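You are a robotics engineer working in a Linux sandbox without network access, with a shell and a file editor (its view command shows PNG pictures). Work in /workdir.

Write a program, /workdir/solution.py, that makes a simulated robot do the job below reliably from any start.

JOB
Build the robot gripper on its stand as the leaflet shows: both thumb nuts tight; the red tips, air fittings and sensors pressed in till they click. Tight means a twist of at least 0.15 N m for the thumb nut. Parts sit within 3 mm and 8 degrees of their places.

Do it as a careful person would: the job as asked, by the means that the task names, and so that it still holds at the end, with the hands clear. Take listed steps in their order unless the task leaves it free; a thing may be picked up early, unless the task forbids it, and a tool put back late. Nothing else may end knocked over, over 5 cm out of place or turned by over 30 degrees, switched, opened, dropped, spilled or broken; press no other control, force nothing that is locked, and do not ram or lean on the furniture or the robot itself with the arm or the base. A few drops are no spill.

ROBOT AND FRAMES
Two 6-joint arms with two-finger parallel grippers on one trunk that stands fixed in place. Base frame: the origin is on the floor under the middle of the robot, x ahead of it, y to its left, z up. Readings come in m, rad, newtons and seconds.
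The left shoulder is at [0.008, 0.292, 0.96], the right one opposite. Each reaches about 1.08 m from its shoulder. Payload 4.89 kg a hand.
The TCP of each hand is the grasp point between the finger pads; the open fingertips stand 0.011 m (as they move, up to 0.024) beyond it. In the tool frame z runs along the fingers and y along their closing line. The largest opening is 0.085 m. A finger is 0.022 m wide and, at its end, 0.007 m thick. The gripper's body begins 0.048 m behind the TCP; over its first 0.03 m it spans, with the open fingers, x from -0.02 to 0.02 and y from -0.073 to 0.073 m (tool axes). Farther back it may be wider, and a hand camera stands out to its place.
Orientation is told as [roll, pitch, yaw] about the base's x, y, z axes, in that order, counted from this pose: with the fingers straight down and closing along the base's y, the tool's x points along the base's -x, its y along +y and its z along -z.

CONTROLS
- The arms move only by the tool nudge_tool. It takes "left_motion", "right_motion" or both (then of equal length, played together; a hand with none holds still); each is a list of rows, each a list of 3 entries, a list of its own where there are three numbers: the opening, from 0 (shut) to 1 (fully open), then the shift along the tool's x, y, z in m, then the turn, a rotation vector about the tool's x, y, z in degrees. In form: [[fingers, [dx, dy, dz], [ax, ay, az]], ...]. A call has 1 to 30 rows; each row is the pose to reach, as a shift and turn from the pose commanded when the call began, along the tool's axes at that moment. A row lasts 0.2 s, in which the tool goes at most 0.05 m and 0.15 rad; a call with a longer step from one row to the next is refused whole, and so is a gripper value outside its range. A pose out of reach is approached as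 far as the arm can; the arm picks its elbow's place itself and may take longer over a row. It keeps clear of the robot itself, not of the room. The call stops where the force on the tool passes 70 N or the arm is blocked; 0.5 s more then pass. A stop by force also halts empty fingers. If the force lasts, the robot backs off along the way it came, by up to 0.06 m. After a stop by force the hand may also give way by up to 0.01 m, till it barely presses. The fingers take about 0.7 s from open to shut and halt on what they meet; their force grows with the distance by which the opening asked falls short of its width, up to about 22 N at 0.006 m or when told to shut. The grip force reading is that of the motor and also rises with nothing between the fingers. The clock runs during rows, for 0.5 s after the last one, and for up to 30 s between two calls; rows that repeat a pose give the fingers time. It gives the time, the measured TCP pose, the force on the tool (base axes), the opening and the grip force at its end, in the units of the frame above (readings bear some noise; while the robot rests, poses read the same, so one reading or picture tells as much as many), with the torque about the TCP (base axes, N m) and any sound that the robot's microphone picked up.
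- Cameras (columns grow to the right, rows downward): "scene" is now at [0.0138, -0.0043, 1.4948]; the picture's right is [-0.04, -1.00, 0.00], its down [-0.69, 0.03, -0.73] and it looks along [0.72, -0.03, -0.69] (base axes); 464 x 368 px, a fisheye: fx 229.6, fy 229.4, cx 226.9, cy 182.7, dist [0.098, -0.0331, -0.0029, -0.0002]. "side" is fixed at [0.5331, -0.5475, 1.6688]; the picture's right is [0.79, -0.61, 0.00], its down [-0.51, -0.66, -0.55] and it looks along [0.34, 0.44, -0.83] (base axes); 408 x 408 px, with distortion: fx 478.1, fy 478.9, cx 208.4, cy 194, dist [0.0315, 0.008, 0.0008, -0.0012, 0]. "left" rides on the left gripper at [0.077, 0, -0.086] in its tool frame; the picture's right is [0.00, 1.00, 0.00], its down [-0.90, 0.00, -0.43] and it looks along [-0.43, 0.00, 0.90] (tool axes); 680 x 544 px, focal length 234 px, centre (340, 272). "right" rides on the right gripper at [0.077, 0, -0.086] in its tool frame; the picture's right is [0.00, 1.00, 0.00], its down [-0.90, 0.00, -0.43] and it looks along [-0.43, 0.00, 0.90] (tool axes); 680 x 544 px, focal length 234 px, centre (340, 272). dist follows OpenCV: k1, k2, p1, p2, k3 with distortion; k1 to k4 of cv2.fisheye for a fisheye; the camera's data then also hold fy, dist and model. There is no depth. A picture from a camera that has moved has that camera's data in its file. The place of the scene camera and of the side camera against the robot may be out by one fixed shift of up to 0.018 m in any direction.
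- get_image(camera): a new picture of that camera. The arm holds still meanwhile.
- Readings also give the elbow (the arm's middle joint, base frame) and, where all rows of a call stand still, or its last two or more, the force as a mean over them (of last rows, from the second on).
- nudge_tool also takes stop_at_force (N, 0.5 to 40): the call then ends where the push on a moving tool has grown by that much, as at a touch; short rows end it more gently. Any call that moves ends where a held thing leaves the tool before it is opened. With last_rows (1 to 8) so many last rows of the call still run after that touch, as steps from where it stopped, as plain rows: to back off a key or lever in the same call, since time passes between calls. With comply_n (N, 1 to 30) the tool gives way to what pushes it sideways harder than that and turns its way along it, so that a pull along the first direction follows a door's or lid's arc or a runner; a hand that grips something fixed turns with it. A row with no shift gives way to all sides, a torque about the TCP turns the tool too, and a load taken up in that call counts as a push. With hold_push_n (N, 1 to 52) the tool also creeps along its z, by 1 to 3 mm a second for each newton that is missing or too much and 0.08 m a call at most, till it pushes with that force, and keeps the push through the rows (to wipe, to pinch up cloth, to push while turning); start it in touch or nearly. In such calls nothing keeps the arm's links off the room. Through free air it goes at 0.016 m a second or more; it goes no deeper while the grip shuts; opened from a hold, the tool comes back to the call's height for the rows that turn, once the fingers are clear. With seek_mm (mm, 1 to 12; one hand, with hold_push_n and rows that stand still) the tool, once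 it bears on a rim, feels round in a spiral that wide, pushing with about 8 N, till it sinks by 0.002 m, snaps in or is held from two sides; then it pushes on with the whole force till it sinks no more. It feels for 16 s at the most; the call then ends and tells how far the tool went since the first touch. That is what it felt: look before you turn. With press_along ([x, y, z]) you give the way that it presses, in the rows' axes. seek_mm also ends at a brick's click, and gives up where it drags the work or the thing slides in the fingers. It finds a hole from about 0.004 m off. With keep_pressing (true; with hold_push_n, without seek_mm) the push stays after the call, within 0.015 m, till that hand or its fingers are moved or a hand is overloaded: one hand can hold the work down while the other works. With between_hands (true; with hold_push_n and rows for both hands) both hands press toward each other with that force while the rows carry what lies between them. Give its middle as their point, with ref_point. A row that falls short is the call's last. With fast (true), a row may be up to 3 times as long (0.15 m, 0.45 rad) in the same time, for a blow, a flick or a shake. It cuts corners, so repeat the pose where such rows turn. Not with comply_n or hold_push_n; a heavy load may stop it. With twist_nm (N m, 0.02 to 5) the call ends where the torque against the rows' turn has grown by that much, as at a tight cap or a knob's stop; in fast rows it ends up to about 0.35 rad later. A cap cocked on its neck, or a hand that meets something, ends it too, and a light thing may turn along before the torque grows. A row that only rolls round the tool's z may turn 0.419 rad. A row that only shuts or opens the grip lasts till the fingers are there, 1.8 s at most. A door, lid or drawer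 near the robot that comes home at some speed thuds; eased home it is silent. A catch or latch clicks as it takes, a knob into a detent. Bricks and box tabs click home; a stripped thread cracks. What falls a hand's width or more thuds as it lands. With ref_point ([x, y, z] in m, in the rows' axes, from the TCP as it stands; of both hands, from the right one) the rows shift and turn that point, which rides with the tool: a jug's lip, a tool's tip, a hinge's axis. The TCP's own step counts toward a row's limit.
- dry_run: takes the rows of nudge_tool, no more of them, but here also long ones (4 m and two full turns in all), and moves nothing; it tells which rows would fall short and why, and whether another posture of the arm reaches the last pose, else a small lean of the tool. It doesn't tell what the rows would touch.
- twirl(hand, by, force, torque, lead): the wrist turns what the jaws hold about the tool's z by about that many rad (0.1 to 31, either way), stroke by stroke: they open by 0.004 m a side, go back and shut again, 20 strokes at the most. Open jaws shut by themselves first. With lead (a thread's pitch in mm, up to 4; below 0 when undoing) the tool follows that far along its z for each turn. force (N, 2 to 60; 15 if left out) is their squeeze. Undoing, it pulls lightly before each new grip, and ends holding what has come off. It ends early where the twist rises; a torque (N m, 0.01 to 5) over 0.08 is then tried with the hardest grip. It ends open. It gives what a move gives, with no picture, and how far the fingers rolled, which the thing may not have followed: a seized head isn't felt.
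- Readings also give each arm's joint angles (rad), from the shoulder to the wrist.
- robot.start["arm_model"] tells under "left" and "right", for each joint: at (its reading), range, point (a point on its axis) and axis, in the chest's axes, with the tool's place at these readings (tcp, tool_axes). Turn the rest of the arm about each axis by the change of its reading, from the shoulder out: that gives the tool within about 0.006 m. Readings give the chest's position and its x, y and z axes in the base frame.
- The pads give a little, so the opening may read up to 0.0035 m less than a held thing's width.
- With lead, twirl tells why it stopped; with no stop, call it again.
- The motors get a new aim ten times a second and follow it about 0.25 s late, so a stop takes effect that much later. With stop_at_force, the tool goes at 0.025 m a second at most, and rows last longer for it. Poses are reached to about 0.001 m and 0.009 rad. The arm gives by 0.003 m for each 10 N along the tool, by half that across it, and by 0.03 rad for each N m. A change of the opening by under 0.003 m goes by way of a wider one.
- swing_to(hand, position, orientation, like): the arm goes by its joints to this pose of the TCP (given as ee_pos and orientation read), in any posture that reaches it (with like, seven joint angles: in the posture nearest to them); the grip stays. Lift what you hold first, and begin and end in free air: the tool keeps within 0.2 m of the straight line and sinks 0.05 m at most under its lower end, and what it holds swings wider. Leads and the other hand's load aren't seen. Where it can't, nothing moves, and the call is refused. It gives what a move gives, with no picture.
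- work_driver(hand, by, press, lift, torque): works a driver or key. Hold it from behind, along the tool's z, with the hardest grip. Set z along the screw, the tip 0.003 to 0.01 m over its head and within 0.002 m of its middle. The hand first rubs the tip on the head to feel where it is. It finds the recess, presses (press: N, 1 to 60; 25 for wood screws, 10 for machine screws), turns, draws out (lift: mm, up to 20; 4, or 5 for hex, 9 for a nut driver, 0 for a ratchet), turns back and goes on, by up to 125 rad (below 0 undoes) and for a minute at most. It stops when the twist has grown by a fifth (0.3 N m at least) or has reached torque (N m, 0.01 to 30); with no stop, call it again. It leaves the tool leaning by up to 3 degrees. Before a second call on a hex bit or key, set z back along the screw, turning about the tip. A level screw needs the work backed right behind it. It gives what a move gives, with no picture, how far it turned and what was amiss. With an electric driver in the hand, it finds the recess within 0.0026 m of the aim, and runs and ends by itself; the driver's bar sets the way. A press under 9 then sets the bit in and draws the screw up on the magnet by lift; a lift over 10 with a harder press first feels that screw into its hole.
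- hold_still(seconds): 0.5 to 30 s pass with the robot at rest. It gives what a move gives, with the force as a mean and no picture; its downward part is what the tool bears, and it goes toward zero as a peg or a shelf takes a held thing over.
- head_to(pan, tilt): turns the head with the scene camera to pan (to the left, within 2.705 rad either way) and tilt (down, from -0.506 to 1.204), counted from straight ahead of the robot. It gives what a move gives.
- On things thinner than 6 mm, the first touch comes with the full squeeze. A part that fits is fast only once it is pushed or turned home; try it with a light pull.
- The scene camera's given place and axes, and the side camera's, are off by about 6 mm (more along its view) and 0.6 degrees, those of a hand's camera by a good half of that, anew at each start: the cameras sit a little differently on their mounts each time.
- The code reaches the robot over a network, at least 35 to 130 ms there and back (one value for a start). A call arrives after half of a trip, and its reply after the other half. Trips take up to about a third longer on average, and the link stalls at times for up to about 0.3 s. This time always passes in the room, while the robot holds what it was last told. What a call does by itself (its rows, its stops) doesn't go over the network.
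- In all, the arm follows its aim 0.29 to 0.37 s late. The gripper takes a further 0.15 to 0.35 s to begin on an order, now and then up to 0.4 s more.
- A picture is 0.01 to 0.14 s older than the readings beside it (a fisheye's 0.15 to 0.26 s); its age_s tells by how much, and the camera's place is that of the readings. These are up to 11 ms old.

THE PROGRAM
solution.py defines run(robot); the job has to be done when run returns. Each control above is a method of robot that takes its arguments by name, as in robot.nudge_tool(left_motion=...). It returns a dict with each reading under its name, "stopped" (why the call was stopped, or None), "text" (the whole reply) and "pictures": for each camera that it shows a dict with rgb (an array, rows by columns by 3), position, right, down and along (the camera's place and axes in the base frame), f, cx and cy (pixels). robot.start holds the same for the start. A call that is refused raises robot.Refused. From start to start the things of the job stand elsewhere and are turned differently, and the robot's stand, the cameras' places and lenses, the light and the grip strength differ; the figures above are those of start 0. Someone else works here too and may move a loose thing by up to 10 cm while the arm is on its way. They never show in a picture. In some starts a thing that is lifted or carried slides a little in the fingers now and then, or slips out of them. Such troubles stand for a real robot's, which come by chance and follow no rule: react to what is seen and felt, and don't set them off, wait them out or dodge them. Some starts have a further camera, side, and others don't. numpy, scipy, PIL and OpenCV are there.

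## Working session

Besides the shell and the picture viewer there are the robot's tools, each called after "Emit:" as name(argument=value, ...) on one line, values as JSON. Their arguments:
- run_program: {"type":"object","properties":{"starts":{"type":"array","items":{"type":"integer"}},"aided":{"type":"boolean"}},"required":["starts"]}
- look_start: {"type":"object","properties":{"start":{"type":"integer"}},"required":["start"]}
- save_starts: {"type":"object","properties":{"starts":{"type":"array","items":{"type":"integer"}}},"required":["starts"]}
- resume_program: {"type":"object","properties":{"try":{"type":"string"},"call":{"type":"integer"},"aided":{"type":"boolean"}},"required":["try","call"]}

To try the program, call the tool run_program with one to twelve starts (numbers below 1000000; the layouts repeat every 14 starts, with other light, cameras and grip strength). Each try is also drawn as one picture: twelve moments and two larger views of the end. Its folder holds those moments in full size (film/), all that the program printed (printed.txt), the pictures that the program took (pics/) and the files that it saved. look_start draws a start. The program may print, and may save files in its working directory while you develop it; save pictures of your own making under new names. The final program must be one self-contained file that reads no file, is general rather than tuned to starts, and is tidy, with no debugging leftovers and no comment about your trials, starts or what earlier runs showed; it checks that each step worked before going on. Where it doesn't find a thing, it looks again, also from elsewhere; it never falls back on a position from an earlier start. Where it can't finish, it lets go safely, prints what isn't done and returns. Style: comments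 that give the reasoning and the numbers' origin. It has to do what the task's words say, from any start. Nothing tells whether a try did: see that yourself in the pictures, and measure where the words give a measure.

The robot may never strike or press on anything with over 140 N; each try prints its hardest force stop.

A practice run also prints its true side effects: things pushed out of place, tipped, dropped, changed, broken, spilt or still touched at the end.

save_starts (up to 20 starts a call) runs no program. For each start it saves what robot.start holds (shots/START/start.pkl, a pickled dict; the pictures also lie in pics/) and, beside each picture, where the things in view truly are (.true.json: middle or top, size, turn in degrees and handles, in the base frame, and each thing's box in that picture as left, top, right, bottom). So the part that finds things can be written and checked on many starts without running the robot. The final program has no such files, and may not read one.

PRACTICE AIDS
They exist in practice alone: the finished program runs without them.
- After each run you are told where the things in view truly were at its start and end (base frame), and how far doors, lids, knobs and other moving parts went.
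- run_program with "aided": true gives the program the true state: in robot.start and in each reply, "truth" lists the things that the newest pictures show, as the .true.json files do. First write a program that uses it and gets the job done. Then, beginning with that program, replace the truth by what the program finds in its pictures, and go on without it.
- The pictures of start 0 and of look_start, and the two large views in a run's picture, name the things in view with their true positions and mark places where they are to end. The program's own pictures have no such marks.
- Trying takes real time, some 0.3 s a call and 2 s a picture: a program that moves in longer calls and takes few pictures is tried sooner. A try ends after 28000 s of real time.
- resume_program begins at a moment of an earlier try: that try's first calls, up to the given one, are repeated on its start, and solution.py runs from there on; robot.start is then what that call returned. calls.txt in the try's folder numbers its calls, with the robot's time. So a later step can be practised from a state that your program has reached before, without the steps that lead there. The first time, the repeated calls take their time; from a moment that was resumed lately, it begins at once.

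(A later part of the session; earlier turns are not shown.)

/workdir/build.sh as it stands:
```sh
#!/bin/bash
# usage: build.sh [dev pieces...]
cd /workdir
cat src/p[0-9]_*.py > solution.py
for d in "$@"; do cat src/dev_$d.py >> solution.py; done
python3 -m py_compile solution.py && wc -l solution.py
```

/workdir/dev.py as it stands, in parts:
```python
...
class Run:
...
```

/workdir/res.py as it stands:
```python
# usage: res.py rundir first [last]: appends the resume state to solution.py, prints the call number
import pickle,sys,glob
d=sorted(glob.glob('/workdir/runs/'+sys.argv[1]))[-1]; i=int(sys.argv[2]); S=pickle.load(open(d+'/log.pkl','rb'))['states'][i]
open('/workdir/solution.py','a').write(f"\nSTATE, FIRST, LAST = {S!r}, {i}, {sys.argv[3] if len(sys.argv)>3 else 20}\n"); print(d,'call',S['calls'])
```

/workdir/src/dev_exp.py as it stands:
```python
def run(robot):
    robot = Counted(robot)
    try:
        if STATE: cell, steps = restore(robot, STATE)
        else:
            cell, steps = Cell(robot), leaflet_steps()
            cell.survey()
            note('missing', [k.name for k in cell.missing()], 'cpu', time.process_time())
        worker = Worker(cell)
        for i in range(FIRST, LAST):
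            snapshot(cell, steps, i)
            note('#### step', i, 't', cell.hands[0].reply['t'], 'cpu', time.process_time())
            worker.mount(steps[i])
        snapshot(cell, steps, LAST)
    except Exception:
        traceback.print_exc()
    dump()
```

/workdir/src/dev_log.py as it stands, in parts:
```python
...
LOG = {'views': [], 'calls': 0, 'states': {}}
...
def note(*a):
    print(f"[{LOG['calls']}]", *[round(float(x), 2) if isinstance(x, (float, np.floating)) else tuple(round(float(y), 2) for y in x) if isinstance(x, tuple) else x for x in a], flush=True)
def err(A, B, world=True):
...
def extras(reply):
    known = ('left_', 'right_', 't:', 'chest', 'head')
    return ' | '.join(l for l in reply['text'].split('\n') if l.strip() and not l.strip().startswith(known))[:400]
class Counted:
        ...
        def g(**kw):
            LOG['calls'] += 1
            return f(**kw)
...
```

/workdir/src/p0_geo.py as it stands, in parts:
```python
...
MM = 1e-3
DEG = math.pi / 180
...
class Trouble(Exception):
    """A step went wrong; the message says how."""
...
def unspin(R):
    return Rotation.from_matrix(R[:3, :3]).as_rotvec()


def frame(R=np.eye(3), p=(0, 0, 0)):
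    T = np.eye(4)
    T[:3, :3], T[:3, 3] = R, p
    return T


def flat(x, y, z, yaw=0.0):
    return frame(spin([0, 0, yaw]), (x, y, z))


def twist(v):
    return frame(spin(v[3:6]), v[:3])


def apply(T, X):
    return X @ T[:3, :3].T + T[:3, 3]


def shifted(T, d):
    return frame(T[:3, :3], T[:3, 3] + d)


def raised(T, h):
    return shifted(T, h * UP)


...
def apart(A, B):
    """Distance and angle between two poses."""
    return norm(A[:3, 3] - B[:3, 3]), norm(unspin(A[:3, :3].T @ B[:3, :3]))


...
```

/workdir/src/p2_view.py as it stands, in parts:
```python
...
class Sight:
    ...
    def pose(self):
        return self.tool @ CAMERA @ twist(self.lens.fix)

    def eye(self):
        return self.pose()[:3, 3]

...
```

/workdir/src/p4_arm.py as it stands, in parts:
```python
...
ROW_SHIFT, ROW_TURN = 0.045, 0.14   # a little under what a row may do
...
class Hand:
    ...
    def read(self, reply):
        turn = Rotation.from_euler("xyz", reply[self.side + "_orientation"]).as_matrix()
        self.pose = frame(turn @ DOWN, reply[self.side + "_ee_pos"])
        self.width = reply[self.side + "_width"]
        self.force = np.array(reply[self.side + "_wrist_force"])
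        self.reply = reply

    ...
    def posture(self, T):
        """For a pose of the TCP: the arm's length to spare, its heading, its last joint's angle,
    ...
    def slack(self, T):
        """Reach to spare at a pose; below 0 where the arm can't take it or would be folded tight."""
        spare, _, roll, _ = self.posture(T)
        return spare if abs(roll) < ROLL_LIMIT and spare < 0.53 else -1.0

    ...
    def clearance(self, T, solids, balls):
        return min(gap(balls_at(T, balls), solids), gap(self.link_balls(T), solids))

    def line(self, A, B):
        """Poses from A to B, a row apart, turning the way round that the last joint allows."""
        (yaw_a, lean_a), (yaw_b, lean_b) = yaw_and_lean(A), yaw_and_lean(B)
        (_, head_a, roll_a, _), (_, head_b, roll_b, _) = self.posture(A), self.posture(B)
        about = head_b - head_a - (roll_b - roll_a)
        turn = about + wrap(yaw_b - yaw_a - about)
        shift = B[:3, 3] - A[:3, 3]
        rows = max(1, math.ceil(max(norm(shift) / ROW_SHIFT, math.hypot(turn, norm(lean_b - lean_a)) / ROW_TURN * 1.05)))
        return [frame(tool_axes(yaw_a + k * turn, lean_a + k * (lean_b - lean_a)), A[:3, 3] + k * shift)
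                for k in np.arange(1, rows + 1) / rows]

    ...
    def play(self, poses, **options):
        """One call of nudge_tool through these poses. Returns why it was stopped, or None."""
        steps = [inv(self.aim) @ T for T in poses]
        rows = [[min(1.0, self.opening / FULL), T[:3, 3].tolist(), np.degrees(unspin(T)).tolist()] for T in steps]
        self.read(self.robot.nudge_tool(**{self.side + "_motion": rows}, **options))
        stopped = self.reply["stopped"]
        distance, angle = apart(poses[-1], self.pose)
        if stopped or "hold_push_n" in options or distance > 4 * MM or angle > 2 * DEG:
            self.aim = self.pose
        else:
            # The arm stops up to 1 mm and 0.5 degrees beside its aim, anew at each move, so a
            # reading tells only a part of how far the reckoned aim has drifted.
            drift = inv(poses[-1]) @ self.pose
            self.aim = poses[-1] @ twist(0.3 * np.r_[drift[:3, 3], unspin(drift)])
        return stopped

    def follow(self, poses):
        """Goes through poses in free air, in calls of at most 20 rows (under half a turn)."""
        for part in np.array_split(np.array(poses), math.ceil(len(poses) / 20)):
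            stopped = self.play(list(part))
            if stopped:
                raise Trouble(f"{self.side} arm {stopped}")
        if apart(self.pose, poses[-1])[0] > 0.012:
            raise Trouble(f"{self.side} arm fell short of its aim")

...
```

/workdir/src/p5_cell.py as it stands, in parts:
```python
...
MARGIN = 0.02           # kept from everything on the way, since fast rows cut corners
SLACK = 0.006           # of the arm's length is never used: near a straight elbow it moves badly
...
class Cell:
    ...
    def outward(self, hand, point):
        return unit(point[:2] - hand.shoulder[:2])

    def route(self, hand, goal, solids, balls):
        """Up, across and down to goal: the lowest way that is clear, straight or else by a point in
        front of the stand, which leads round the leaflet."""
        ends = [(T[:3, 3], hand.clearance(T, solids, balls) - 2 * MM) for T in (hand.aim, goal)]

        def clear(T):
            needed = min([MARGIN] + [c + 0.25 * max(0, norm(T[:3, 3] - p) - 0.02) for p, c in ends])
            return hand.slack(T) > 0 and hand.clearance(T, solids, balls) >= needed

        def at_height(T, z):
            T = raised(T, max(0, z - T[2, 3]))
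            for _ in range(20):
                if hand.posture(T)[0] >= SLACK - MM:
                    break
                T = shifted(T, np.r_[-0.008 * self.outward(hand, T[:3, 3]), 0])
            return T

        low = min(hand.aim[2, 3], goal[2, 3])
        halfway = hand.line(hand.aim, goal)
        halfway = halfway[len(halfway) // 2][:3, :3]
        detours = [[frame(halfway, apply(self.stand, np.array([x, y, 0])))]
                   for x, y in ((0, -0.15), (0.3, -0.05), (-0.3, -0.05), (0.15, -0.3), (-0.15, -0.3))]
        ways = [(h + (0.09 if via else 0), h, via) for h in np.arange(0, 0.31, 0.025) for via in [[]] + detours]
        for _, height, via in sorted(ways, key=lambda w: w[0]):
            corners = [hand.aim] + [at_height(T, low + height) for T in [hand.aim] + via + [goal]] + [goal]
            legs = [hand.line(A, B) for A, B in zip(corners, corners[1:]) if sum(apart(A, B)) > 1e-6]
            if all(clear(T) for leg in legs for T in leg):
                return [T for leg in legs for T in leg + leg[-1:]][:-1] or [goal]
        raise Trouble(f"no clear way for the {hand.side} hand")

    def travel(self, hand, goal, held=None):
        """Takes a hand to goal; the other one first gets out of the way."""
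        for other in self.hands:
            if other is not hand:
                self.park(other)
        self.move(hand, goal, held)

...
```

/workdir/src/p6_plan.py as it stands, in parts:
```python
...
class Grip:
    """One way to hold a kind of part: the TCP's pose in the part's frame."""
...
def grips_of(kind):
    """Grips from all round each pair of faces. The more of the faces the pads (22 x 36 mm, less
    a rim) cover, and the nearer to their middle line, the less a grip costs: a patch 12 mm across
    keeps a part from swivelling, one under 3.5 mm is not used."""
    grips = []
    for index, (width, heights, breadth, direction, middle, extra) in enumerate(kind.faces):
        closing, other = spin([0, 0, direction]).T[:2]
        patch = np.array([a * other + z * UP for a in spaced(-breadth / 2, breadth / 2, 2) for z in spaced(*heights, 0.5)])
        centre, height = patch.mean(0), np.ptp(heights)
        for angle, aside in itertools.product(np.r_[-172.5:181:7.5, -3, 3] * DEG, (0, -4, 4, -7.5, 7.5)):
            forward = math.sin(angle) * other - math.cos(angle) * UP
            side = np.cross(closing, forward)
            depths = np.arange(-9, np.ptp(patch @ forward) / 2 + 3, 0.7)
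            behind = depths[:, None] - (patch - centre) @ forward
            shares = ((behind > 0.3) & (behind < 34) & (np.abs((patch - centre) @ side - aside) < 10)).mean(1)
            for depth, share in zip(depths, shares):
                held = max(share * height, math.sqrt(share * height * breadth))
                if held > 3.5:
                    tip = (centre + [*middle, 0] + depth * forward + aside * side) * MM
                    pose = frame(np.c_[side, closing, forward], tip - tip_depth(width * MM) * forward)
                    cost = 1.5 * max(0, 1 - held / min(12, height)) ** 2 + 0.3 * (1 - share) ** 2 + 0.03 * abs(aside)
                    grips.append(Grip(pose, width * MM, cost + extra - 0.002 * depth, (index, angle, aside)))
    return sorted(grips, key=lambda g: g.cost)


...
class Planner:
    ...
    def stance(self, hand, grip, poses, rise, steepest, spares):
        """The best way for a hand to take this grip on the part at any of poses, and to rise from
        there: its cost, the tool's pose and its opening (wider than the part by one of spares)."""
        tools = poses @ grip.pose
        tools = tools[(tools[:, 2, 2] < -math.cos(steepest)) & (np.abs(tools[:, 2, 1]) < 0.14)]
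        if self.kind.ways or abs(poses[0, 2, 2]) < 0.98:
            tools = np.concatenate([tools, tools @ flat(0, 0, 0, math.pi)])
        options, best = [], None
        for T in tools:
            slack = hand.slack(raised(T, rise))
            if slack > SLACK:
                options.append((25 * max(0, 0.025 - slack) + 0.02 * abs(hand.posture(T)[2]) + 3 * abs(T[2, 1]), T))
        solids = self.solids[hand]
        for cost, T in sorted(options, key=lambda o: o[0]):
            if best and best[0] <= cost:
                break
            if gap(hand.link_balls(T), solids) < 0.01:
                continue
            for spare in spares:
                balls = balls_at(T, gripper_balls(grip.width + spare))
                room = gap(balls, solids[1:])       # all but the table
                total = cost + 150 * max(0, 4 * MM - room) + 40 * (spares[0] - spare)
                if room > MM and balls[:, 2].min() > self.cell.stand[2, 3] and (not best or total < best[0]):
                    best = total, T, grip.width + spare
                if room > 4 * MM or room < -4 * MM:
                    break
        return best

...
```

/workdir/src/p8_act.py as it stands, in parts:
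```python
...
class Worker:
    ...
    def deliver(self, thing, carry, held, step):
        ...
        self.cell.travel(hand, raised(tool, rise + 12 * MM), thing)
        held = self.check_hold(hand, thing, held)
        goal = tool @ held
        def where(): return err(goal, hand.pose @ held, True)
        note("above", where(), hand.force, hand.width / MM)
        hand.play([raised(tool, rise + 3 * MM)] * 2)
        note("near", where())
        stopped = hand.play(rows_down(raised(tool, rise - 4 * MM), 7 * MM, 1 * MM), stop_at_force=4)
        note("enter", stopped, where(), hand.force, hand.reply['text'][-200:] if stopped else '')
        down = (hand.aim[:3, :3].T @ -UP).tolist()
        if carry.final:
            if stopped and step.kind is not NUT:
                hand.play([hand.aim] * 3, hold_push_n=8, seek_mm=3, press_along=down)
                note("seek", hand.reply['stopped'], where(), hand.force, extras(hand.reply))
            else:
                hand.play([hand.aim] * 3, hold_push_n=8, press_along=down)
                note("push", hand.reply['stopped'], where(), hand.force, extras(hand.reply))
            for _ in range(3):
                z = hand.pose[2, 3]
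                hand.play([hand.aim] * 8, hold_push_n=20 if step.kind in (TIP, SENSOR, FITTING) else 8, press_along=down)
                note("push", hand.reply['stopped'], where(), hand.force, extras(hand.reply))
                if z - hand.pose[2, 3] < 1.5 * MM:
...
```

Emit:
run_program(starts=[7])

```text
start 7: the program ran to its end; ended at 603 s after 231 calls; force stops 0; side effects: none; picture: runs/012_start7/film.png
truly, at the start (base frame, m): adapter plate middle [0.801, 0.272, 0.747], turned -120.0 degrees; gripper housing middle [0.919, 0.258, 0.758], turned -132.0 degrees; pinion middle [0.661, 0.377, 0.75], turned -15.0 degrees; cover plate middle [0.687, 0.304, 0.756], turned -136.0 degrees; short dowel middle [0.519, -0.013, 0.754], turned 54.0 degrees; toothed rack middle [0.747, 0.41, 0.757], turned 41.0 degrees; spacer collar middle [0.468, 0.088, 0.744], turned -16.0 degrees; gripper finger middle [0.578, -0.193, 0.77], turned -59.0 degrees; short dowel middle [0.589, -0.267, 0.754], turned -48.0 degrees; toothed rack middle [1.014, 0.235, 0.757], turned -161.0 degrees; spacer collar middle [0.814, 0.14, 0.744], turned -177.0 degrees; gripper finger middle [0.593, 0.259, 0.77], turned 23.0 degrees; thumb nut middle [0.539, 0.087, 0.749], turned -116.0 degrees; finger tip middle [0.457, -0.13, 0.751], turned 103.0 degrees; air fitting middle [0.623, 0.047, 0.759], turned -120.0 degrees; jaw sensor middle [0.486, -0.053, 0.764], turned -126.0 degrees
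truly, at the end (base frame, m): adapter plate middle [0.718, 0.145, 0.777], turned 45.0 degrees; gripper housing middle [0.718, 0.145, 0.802], turned -135.0 degrees; pinion middle [0.718, 0.145, 0.812], turned -41.0 degrees; cover plate middle [0.687, 0.304, 0.756], turned -136.0 degrees; short dowel middle [0.703, 0.129, 0.768], turned 70.0 degrees; toothed rack middle [0.692, 0.104, 0.831], turned 45.0 degrees; spacer collar middle [0.468, 0.088, 0.744], turned -16.0 degrees; gripper finger middle [0.578, -0.193, 0.77], turned -59.0 degrees; short dowel middle [0.734, 0.161, 0.768], turned -3.0 degrees; toothed rack middle [1.014, 0.235, 0.757], turned -161.0 degrees; spacer collar middle [0.814, 0.14, 0.744], turned -177.0 degrees; gripper finger middle [0.593, 0.259, 0.77], turned 23.0 degrees; thumb nut middle [0.539, 0.087, 0.749], turned -116.0 degrees; finger tip middle [0.457, -0.13, 0.751], turned 103.0 degrees; air fitting middle [0.623, 0.047, 0.759], turned -120.0 degrees; jaw sensor middle [0.486, -0.053, 0.764], turned -126.0 degrees
 above [ 3.4 -1.5 26.4  0.2 -0.  -0.1] [ 0.  -0.1 -0.2] 11.9
[147] near [-1.4  0.5 13.6  0.2 -0.  -0.1]
[148] enter stopped in row 5 (left hand): the force on the tool changed by as much as was asked; the commanded pose now lies on the row's line, as far along as the tool got [-1.6  0.7 12.1  0.1  0.1 -0.1] [ 0.9 -1.3  0.8] 0, 1.0]]
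head pan, tilt: [0.058, 0.859]
stopped in row 5 (left hand): the force on the tool changed by as much as was asked; the commanded pose now lies on the row's line, as far along as the tool got
[149] seek None [-3.7  2.7 12.2 -0.4  0.2 -0.3] [ 0.1 -0.5  6.3] left joints allow a turn about the tool's z of: [4.014, -1.92] | the left tool went since the first touch: [-0.0018, 0.0023, -0.0002]
[150] push None [-3.3  2.8 12.1 -0.4  0.3  0.1] [-2.2 -0.1  8.2] left joints allow a turn about the tool's z of: [4.014, -1.92]
[154] #### step 6 t 207.7 cpu 71.1
[154] == rack left False 0.88 (1.0, 0.52, 0.0) 12.06
[156] hover 42 0.37 [-0.8   3.51  0.  ] 1.58
[156] TROUBLE the rack is not where it was
[166] found [('rack', array([1009.8 ,  232.84,  750.53]), array([0., 0., 1.]))]
[166] == rack left False 0.88 (1.0, 0.52, 0.0) 12.06
[169] hover 47 0.39 [-1.13  3.6   0.  ] 0.54
[169] TROUBLE the rack is not where it was
[179] found [('rack', array([1009.69,  232.85,  750.53]), array([0., 0., 1.]))]
[179] == rack left False 0.88 (1.0, 0.52, 0.0) 12.06
[182] hover 52 0.39 [-0.73  3.82  0.  ] 0.72
[182] TROUBLE the rack is not where it was
[192] found [('rack', array([1009.56,  232.99,  750.53]), array([0., 0., 1.]))]
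[192] == rack left False 0.88 (1.0, 0.52, 0.0) 12.06
[195] hover 57 0.34 [-0.34  4.66  0.  ] 6.54
[195] TROUBLE the rack is not where it was
[205] found [('rack', array([1009.59,  232.84,  750.53]), array([0., 0., 1.]))]
[205] == rack left False 0.88 (1.0, 0.52, 0.0) 12.06
[208] hover 62 0.33 [-0.45  4.8   0.  ] 9.09
[208] TROUBLE the rack is not where it was
[218] found [('rack', array([1009.61,  233.05,  750.53]), array([0., 0., 1.]))]
[218] == rack left False 0.88 (1.0, 0.52, 0.0) 12.06
[221] hover 67 0.42 [-1.66  5.31  0.  ] 1.43
[221] TROUBLE the rack is not where it was
[231] found [('rack', array([1009.76,  232.91,  750.53]), array([0., 0., 1.]))]
Traceback (most recent call last):
  File "solution.py", line 1502, in run
    worker.mount(steps[i])
    ~~~~~~~~~~~~^^^^^^^^^^
  File "solution.py", line 1438, in mount
    raise Trouble(f"the {step.kind.name} could not be mounted")
<run_path>.Trouble: the rack could not be mounted
```

```bash
cd /workdir && sed -i "s/extras(hand.reply))$/extras(hand.reply))/; s/hand.reply\['text'\]\[-200:\] if stopped else ''//" src/p8_act.py && python3 - <<'E'
s=open('/workdir/src/dev_log.py').read()
s=s.replace("known = ('left_', 'right_', 't:', 'chest', 'head')","known = ('left_', 'right_', 't:', 'chest', 'head', 'left joints allow', 'right joints allow', 'stopped')")
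s=s.replace("else x for x in a], flush","else x.replace('the force on the tool changed by as much as was asked; the commanded pose now lies on the row\\'s line, as far along as the tool got','FORCE').replace(' (left hand)','').replace(' (right hand)','') if isinstance(x, str) else x for x in a], flush")
open('/workdir/src/dev_log.py','w').write(s)
E
sed -e 's/the force on the tool changed.*tool got/FORCE/; s/[a-z]* joints allow a turn[^]]*\]//' runs/012_start7/printed.txt | grep -v '^head\|^stopped' | head -75 | cut -c1-170
```

```text
[54] missing [] cpu 57.17
[54] #### step 0 t 62.2 cpu 57.18
[54] == dowel right True 0.5 (0.0, 0.0, 0.0) 17.4
[57] hover 24 0.76 [0.28 0.25 0.  ] 0.0
[58] down None [-0.1  0.6 -1.  -0.1  0.1 -0.2]
[59] shut 10.1 [ 0.   0.5 -1.  -0.1  0.1 -0.2] [ 0.4 -0.1  0.2] 27.8
[62] above [ 1.1 -0.3 28.3 -0.  -0.1  0.3] [ 0.5  0.3 -1. ] 10.1
[63] near [-0.3 -0.4 19.2 -0.   0.   0.3]
[64] enter None [-0.1  0.7 12.7 -0.   0.   0.3] [ 0.5  0.2 -0.4] 
[65] push None [-0.2  0.3  2.8 -0.1 -0.   0.3] [ 0.2 -0.3  0.4] 
[66] push None [ 0.1  0.3 -0.3 -0.  -0.3  0.3] [ 0.4 -1.3  9.2] 
[67] push None [ 0.   0.4 -0.3 -0.  -0.3  0.3] [ 0.7 -1.5  6.5] 
[71] #### step 1 t 170.9 cpu 61.3
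[71] == dowel right True 0.5 (0.0, 0.0, 0.0) 17.4
[73] hover 27 0.78 [0.37 0.06 0.  ] 0.0
[74] down None [-1.5 -0.2 -0.9  0.1  0.1 -0.2]
[75] shut 9.5 [-1.5 -0.2 -0.9  0.1  0.1 -0.2] [-0.2  0.3  0.7] 27.2
[78] above [-1.1 -0.1 28.7 -0.1  0.3 -0. ] [ 0.1 -0.5 -0.6] 9.5
[79] near [-0.8 -0.  20.   0.2 -0.1 -0.1]
[80] enter None [-0.1 -0.  12.7  0.2 -0.  -0.1] [0.2 0.3 0.2] 
[81] push None [-0.1 -0.1  2.4  0.2 -0.  -0.1] [-0.3 -0.2 -0.1] 
[82] push None [-0.2  0.1 -0.1  0.2 -0.1 -0.1] [-1.4 -0.4  7.7] 
[83] push None [ 0.   0.2 -0.1  0.2 -0.1 -0.1] [-1.7 -0.5  8. ] 
[87] #### step 2 t 202.3 cpu 64.86
[87] == adapter plate left True 0.06 (0.0, 0.0, 0.0) 2.0
[90] hover 30 0.81 [-0.71 -0.52  0.  ] 0.2
[91] down None [ 1.4  0.4 -1.1  0.1 -0.1  0.1]
[92] shut 55.8 [ 1.4  0.5 -1.1  0.1 -0.1  0.1] [ 0.3 -0.2  0.3] 25.3
[96] above [ 0.3 -0.2 86.7  0.  -0.2  0.1] [ 0.1 -0.4 -3.1] 55.8
[97] near [ 0.3 -0.3 76.9  0.1 -0.1  0.1]
[98] enter None [ 0.3 -0.4 69.3  0.  -0.2  0.1] [-0.4 -0.4 -2.8] 
[99] push None [ 0.  -0.3 59.3  0.1 -0.1  0.1] [-0.3  0.5 -2.3] 
[100] push None [-0.2 -0.3 32.4  0.  -0.2  0.1] [ 0.1  0.4 -2.5] 
[101] push None [ 0.1 -0.1  5.9  0.  -0.2  0.1] [-0.3 -0.3 -2.3] 
[102] push None [ 0.8 -0.3  0.   0.2 -0.2  0.1] [-1.7  0.3  7.1] 
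[106] #### step 3 t 207.7 cpu 65.85
[106] == housing left True 0.01 (0.0, 0.0, 0.0) 6.2
[108] hover 33 0.67 [0.21 0.15 0.  ] 0.12
[109] down None [-0.6  0.2  1.4  0.1 -0.2 -0.2]
[110] shut 56.0 [-0.7  0.2  1.5  0.  -0.2 -0.2] [-2.   0.3  2.4] 25.7
[113] above [ 0.3  0.5 71.3  0.4  0.  -0. ] [-0.6 -0.3 -5.6] 56.0
[114] near [ 1.8  1.  63.9  0.4  0.  -0. ]
[115] enter None [-0.4 -0.3 56.  -0.2  0.1 -0.1] [ 0.4  0.8 -5.7] 
[116] push None [-0.1 -0.3 45.3 -0.2  0.1 -0.1] [-0.5  0.  -6.3] 
[117] push None [ 0.7 -0.2 18.6 -0.2  0.  -0.1] [-0.2 -0.9 -4.7] 
[118] push None [ 0.5 -0.   0.2 -0.2  0.  -0.1] [-0.2  0.   3.5] 
[119] push None [ 0.2  0.4  0.2 -0.2  0.  -0.1] [-1.3  1.5  3.7] 
[123] #### step 4 t 207.7 cpu 66.92
[123] == pinion left True 0.42 (0.0, 0.0, 0.0) 13.3
[125] hover 36 0.71 [ 0.39 -0.72  0.  ] 0.0
[126] down None [0.9 0.6 1.3 0.  0.  0.1]
[127] shut 11.4 [0.8 0.6 1.3 0.  0.  0.1] [0.4 0.  0.9] 22.8
[130] above [ 1.2 -0.5 30.8  0.1 -0.3 -0.1] [ 0.5  0.3 -0.3] 11.4
[131] near [ 1.1  0.5 20.7  0.1 -0.3 -0.1]
[132] enter None [ 0.3  0.4 13.5  0.1 -0.3 -0.1] [-0.8 -0.1  0.2] 
[133] push None [-0.   0.4  3.6  0.  -0.3 -0.1] [ 1.  -0.5 -0.2] 
[134] push None [ 0.3  0.2 -0.2  0.  -0.3 -0.1] [-1.6  0.4  8.2] 
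[135] push None [ 0.4  0.2 -0.2  0.  -0.3 -0.1] [-1.6  1.   8.2] 
[139] #### step 5 t 207.7 cpu 68.59
[139] == rack left True 0.18 (0.0, 0.0, -4.0) 16.8
[141] hover 39 0.71 [-0.13 -0.15  0.  ] 0.03
[142] down None [-1.1  1.3  1.9  0.1  0.1  0. ]
[143] shut 11.9 [-1.   1.3  1.9  0.1  0.1  0. ] [ 0.3 -0.1  0.6] 26.1
[146] above [ 3.4 -1.5 26.4  0.2 -0.  -0.1] [ 0.  -0.1 -0.2] 11.9
[147] near [-1.4  0.5 13.6  0.2 -0.  -0.1]
[148] enter stopped in row 5 (left hand): FORCE [-1.6  0.7 12.1  0.1  0.1 -0.1] [ 0.9 -1.3  0.8] 0, 1.0]]
[149] seek None [-3.7  2.7 12.2 -0.4  0.2 -0.3] [ 0.1 -0.5  6.3]  | the left tool went since the first touch: [-0.0018, 0.0023, -0.0002]
[150] push None [-3.3  2.8 12.1 -0.4  0.3  0.1] [-2.2 -0.1  8.2] 
[154] #### step 6 t 207.7 cpu 71.1
[154] == rack left False 0.88 (1.0, 0.52, 0.0) 12.06
[156] hover 42 0.37 [-0.8   3.51  0.  ] 1.58
[156] TROUBLE the rack is not where it was
[166] found [('rack', array([1009.8 ,  232.84,  750.53]), array([0., 0., 1.]))]
[166] == rack left False 0.88 (1.0, 0.52, 0.0) 12.06
[169] hover 47 0.39 [-1.13  3.6   0.  ] 0.54
```

```bash
cd /workdir && python3 - <<'E'
s=open('src/p6_plan.py').read()
s=s.replace('''        if self.kind.ways or abs(poses[0, 2, 2]) < 0.98:
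            tools = np.concatenate([tools, tools @ flat(0, 0, 0, math.pi)])
''','')
s=s.replace('''    return sorted(grips, key=lambda g: g.cost)
''','''    if kind.ways == 1:      # no turn of the part stands in for half a turn of the hand
        grips += [Grip(g.pose @ flat(0, 0, 0, math.pi), g.width, g.cost, g.family + (1,)) for g in grips]
    return sorted(grips, key=lambda g: g.cost)
''')
open('src/p6_plan.py','w').write(s)
s=open('src/p4_arm.py').read()
a=s.index('        stopped = self.reply["stopped"]\n        distance'); b=s.index('    def follow')
s=s[:a]+'''        stopped, end = self.reply["stopped"], poses[-1]
        distance, angle = apart(end, self.pose)
        if "measured" in (stopped or "") or angle > 2 * DEG:
            self.aim = self.pose
        elif stopped or "hold_push_n" in options or distance > 5 * MM:
            self.aim = frame(end[:3, :3], self.pose[:3, 3])
        else:
            # The arm stops up to 1 mm and 0.5 degrees beside its aim, anew at each move, so a
            # reading tells only a part of how far the reckoned aim has drifted.
            drift = inv(end) @ self.pose
            self.aim = end @ twist(np.r_[0.3 * drift[:3, 3], 0.05 * unspin(drift)])
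        LOG.setdefault('moves', []).append((self.side, end, self.pose, stopped, list(options), len(poses), apart(inv(steps[-1]), np.eye(4))))
        return stopped

'''+s[b:]
open('src/p4_arm.py','w').write(s)
E
./build.sh log exp; python3 res.py 012_start7 5
```

```text
1509 solution.py
/workdir/runs/012_start7 call 139
```

Emit:
resume_program(try="012_start7", call=139)

```text
start 7: the program ran to its end; ended at 348 s after 21 calls; force stops 1, the hardest at 70 N; side effects: none; picture: runs/013_start7/film.png
truly, at the start (base frame, m): adapter plate middle [0.801, 0.272, 0.747], turned -120.0 degrees; gripper housing middle [0.919, 0.258, 0.758], turned -132.0 degrees; pinion middle [0.661, 0.377, 0.75], turned -15.0 degrees; cover plate middle [0.687, 0.304, 0.756], turned -136.0 degrees; short dowel middle [0.519, -0.013, 0.754], turned 54.0 degrees; toothed rack middle [0.747, 0.41, 0.757], turned 41.0 degrees; spacer collar middle [0.468, 0.088, 0.744], turned -16.0 degrees; gripper finger middle [0.578, -0.193, 0.77], turned -59.0 degrees; short dowel middle [0.589, -0.267, 0.754], turned -48.0 degrees; toothed rack middle [1.014, 0.235, 0.757], turned -161.0 degrees; spacer collar middle [0.814, 0.14, 0.744], turned -177.0 degrees; gripper finger middle [0.593, 0.259, 0.77], turned 23.0 degrees; thumb nut middle [0.539, 0.087, 0.749], turned -116.0 degrees; finger tip middle [0.457, -0.13, 0.751], turned 103.0 degrees; air fitting middle [0.623, 0.047, 0.759], turned -120.0 degrees; jaw sensor middle [0.486, -0.053, 0.764], turned -126.0 degrees
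truly, at the end (base frame, m): adapter plate middle [0.717, 0.144, 0.777], turned 45.0 degrees; gripper housing middle [0.717, 0.146, 0.802], turned -135.0 degrees; pinion middle [0.661, 0.377, 0.75], turned -15.0 degrees; cover plate middle [0.687, 0.304, 0.756], turned -136.0 degrees; short dowel middle [0.702, 0.129, 0.768], turned 69.0 degrees; toothed rack middle [0.727, 0.134, 0.819], turned -135.0 degrees; spacer collar middle [0.468, 0.088, 0.744], turned -16.0 degrees; gripper finger middle [0.578, -0.193, 0.77], turned -59.0 degrees; short dowel middle [0.733, 0.16, 0.768], turned -3.0 degrees; toothed rack middle [1.014, 0.235, 0.757], turned -161.0 degrees; spacer collar middle [0.814, 0.14, 0.744], turned -177.0 degrees; gripper finger middle [0.593, 0.259, 0.77], turned 23.0 degrees; thumb nut middle [0.539, 0.087, 0.749], turned -116.0 degrees; finger tip middle [0.457, -0.13, 0.751], turned 103.0 degrees; air fitting middle [0.623, 0.047, 0.759], turned -120.0 degrees; jaw sensor middle [0.486, -0.053, 0.764], turned -126.0 degrees
[139] #### step 5 t 294.8 cpu 0.69
[139] == rack left True 0.2 (0.0, 0.0, -4.0) 16.8
[140] TROUBLE left arm fell short of its aim
[150] found [('rack', array([750.08, 413.05, 750.53]), array([0., 0., 1.]))]
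[150] == rack left True 0.2 (0.0, 0.0, -4.0) 16.8
[153] hover 4 0.77 [-0.07  0.12  0.  ] 0.46
[154] down None [-0.7 -0.3 -0.4  0.2  0.4  0.1]
[155] shut 11.9 [-0.7 -0.3 -0.3  0.2  0.4  0.1] [ 0.4 -0.2  0.2] 21.0
[158] TROUBLE left arm fell short of its aim
Traceback (most recent call last):
  File "solution.py", line 1428, in mount
    self.deliver(thing, carry, self.pick(thing, carry), step)
    ~~~~~~~~~~~~^^^^^^^^^^^^^^^^^^^^^^^^^^^^^^^^^^^^^^^^^^^^^
  File "solution.py", line 1378, in deliver
    self.cell.travel(hand, raised(tool, rise + 12 * MM), thing)
    ~~~~~~~~~~~~~~~~^^^^^^^^^^^^^^^^^^^^^^^^^^^^^^^^^^^^^^^^^^^
  File "solution.py", line 952, in travel
    self.move(hand, goal, held)
    ~~~~~~~~~^^^^^^^^^^^^^^^^^^
  File "solution.py", line 958, in move
    hand.follow(self.route(hand, goal, self.solids(hand, held), balls))
    ~~~~~~~~~~~^^^^^^^^^^^^^^^^^^^^^^^^^^^^^^^^^^^^^^^^^^^^^^^^^^^^^^^^
  File "solution.py", line 874, in follow
    raise Trouble(f"{self.side} arm fell short of its aim")
<run_path>.Trouble: left arm fell short of its aim

During handling of the above exception, another exception occurred:

Traceback (most recent call last):
  File "solution.py", line 1505, in run
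    worker.mount(steps[i])
    ~~~~~~~~~~~~^^^^^^^^^^
  File "solution.py", line 1435, in mount
    cell.search(step.kind, near)
    ~~~~~~~~~~~^^^^^^^^^^^^^^^^^
  File "solution.py", line 1096, in search
    views = self.look_at(self.nearer_hand(near), around, 4, 0.2)
  File "solution.py", line 1052, in look_at
    self.travel(hand, options.pop()[0])
    ~~~~~~~~~~~^^^^^^^^^^^^^^^^^^^^^^^^
  File "solution.py", line 952, in travel
    self.move(hand, goal, held)
    ~~~~~~~~~^^^^^^^^^^^^^^^^^^
  File "solution.py", line 958, in move
    hand.follow(self.route(hand, goal, self.solids(hand, held), balls))
    ~~~~~~~~~~~^^^^^^^^^^^^^^^^^^^^^^^^^^^^^^^^^^^^^^^^^^^^^^^^^^^^^^^^
  File "solution.py", line 872, in follow
    raise Trouble(f"{self.side} arm {stopped}")
<run_path>.Trouble: left arm stopped in row 1 (left hand): the force on the tool passed its limit at 70 N (the readings are from after the stop); the commanded pose is now the measured one
```

```bash
cd /workdir && cat > t19.py <<'E'
from dev import *
r=Run(sys.argv[1]); a,b=int(sys.argv[2]),int(sys.argv[3])
for i,(side,end,pose,stopped,opt,n,d) in list(enumerate(r.log['moves']))[a:b]:
    print(i,side[0],(end[:3,3]*1e3).round(1),((pose[:3,3]-end[:3,3])*1e3).round(1),(unspin(pose[:3,:3]@end[:3,:3].T)/DEG).round(1),n,round(d[0]*1e3),round(d[1]/DEG),opt,(stopped or '')[:60])
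E
python3 t19.py 013_start7 0 30; sed -n '135,162p' runs/013_start7/calls.txt | tr '\n' ';'; sed -n '135,141p' runs/012_start7/calls.txt| tr '\n' ';'
```

```text
0 l [763.9 425.  836.1] [-0.5  0.5 45.7] [ 0.   0.4 -0.1] 8 290 56 [] 
1 l [763.4 425.5 881.8] [ 0.1 -0.2 -0.1] [ 0.1  0.4 -0.1] 1 0 0 [] 
2 l [789.9 451.7 854. ] [-2.5  0.2  2. ] [0.1 0.4 0.2] 2 46 4 [] 
3 l [825.8 524.2 854. ] [-1.8  0.5  1.6] [0.1 0.  0.2] 12 81 90 [] 
4 l [753.4 379.3 854. ] [-1.   1.7  3.6] [ 0.3 -0.2  0.1] 4 162 0 [] 
5 l [717.  433.7 854.5] [-0.3 -1.   1.3] [0.2 0.  0.2] 18 65 135 [] 
6 l [681.  487.7 854. ] [-0.2 -0.4  1. ] [0.2 0.  0.1] 18 65 135 [] 
7 l [722.5 456.3 845.2] [-0.3 -0.9  0.3] [0.4 0.1 0.1] 12 53 88 [] 
8 l [764.  425.  836.1] [0.1 0.4 0.2] [0.2 0.5 0.2] 12 53 88 [] 
9 l [764.  425.  781.1] [-0.7 -0.3 -0.4] [0.2 0.4 0.1] 14 55 0 ['stop_at_force'] 
10 l [763.8 424.9 781. ] [-0.5 -0.2 -0.2] [0.2 0.4 0.1] 1 0 0 [] 
11 l [763.6 424.8 835.9] [ 0.2  0.8 -0.6] [0.2 0.1 0.1] 2 55 0 [] 
12 l [738.2 271.7 910.8] [ 0.4  0.4 -0.3] [0.1 0.  0.2] 15 173 88 [] 
13 l [712.7 118.4 866.8] [ 0.8 -1.7 14.1] [ 0.3 -0.3 -0.2] 14 162 88 [] 
14 l [713.5 116.7 880.9] [-0.4  0.4  0.4] [ 0.3 -0.3 -0.2] 1 0 0 [] 
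15 l [689.5  97.2 854. ] [12.7 12.1  6.3] [ 1.6 -0.6 -0.6] 1 41 0 [] stopped in row 1 (left hand): the force on the tool passed i
135 290.3 s nudge_tool;136 292.0 s nudge_tool;137 292.9 s nudge_tool;138 294.8 s nudge_tool;139 294.8 s get_image;140 301.9 s nudge_tool;141 303.7 s nudge_tool;142 305.8 s nudge_tool;143 305.9 s get_image;144 309.2 s nudge_tool;145 309.2 s get_image;146 310.9 s nudge_tool;147 310.9 s get_image;148 315.4 s nudge_tool;149 319.7 s nudge_tool;150 319.8 s get_image;151 327.3 s nudge_tool;152 330.4 s nudge_tool;153 330.4 s get_image;154 334.8 s nudge_tool;155 336.1 s nudge_tool;156 337.1 s nudge_tool;157 341.0 s nudge_tool;158 344.5 s nudge_tool;159 346.6 s nudge_tool;160 348.1 s nudge_tool;135 292.5 s nudge_tool;136 294.6 s nudge_tool;137 295.5 s nudge_tool;138 297.4 s nudge_tool;139 297.5 s get_image;140 301.9 s nudge_tool;141 302.0 s get_image;
```

View /workdir/runs/013_start7/film.png

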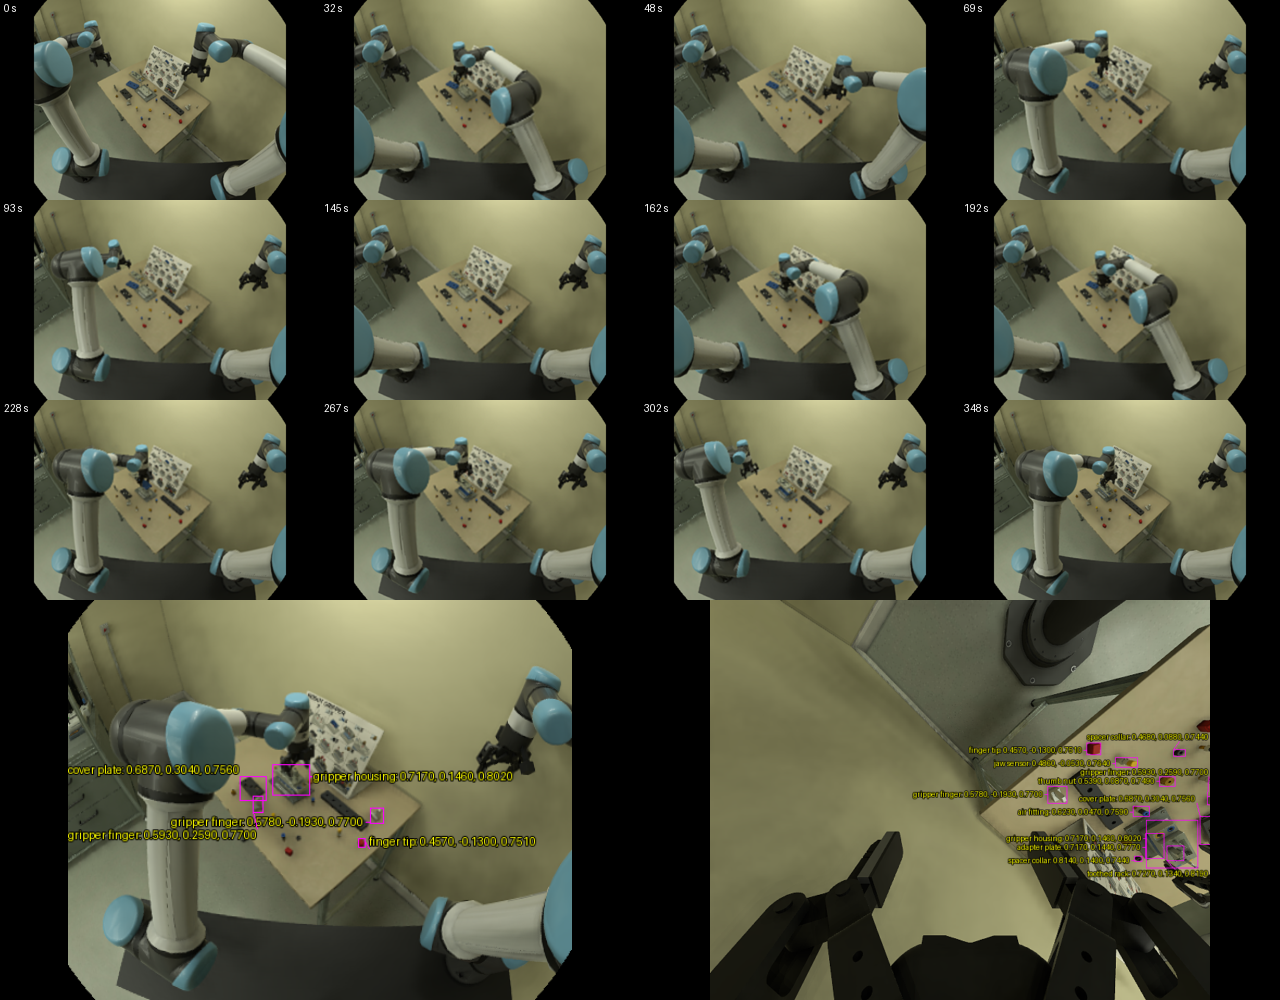

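```bash
cd /workdir
python3 - <<'E'
s=open('src/p5_cell.py').read()
a=s.index('    def route('); b=s.index('    def travel(')
s=s[:a]+'''    def route(self, hand, goal, solids, balls):
        """Up, across and down to goal: the lowest way that is clear, straight or else by a point in
        front of the stand, which leads round the leaflet. Only going up from the start or down to
        the goal may the hand be as near to things as it is there."""
        first, last = (min(MARGIN, hand.clearance(T, solids, balls)) - 2 * MM for T in (hand.aim, goal))

        def clear(A, B, needed):
            return all(hand.slack(T) > 0 and hand.clearance(T, solids, balls) >= needed
                       for T in hand.line(A, B, 0.4) + [A])

        def at_height(T, z):
            T = raised(T, max(0, z - T[2, 3]))
            for _ in range(20):
                if hand.posture(T)[0] >= SLACK - MM:
                    break
                T = shifted(T, np.r_[-0.004 * self.outward(hand, T[:3, 3]), 0])
            return T

        low = min(hand.aim[2, 3], goal[2, 3])
        halfway = hand.line(hand.aim, goal)
        halfway = halfway[len(halfway) // 2][:3, :3]
        detours = [[frame(halfway, apply(self.stand, np.array([x, y, 0])))]
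                   for x, y in ((0, -0.15), (0.3, -0.05), (-0.3, -0.05), (0.15, -0.3), (-0.15, -0.3))]
        ways = [(h + (0.09 if via else 0), h, via) for h in np.arange(0, 0.31, 0.02) for via in [[]] + detours]
        for _, height, via in sorted(ways, key=lambda w: w[0]):
            corners = [hand.aim] + [at_height(T, low + height) for T in [hand.aim] + via + [goal]] + [goal]
            legs = list(zip(corners, corners[1:], [first] + [MARGIN - 2 * MM] * (len(via) + 1) + [last]))
            if all(clear(*leg) for leg in legs[1:] + legs[:1]):
                lines = [hand.line(A, B) for A, B, _ in legs if sum(apart(A, B)) > 1e-6]
                # Each corner is given twice, so that the lagging arm gets there before it goes on.
                return [T for line in lines for T in line + line[-1:]] or [goal]
        raise Trouble(f"no clear way for the {hand.side} hand")

'''+s[b:]
open('src/p5_cell.py','w').write(s)
s=open('src/p4_arm.py').read()
s=s.replace('''    def line(self, A, B):
        """Poses from A to B, a row apart,''','''    def line(self, A, B, pace=1.0):
        """Poses from A to B, pace rows apart,''')
s=s.replace("/ ROW_TURN * 1.05)))","/ ROW_TURN * 1.05) / pace))")
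s=s.replace("apart(inv(steps[-1]), np.eye(4))))","apart(inv(steps[-1]), np.eye(4)), self.force, self.reply['text'], LOG['calls']))")
open('src/p4_arm.py','w').write(s)
E
cat > t19.py <<'E'
from dev import *
r=Run(sys.argv[1]); a,b=int(sys.argv[2]),int(sys.argv[3])
for side,end,pose,stopped,opt,n,d,F,text,i in r.log['moves']:
  if a<=i<=b:
    print(i,side[0],(end[:3,3]*1e3).round(1),((pose[:3,3]-end[:3,3])*1e3).round(1),(unspin(pose[:3,:3]@end[:3,:3].T)/DEG).round(1),n,round(d[0]*1e3),round(d[1]/DEG),F,opt,(stopped or '')[:60])
    if len(sys.argv)>4: print(text)
E
cat >> src/dev_exp.py <<'E'
import sys
_print = print
def print(*a, **k):
    with open('notes.txt', 'a') as f: _print(*a, **{**k, 'file': f})
E
sed -i 's/traceback.print_exc()/print(traceback.format_exc()); _print("EXC", traceback.format_exc()[-200:])/' src/dev_exp.py
./build.sh log exp
```

```text
1516 solution.py
```

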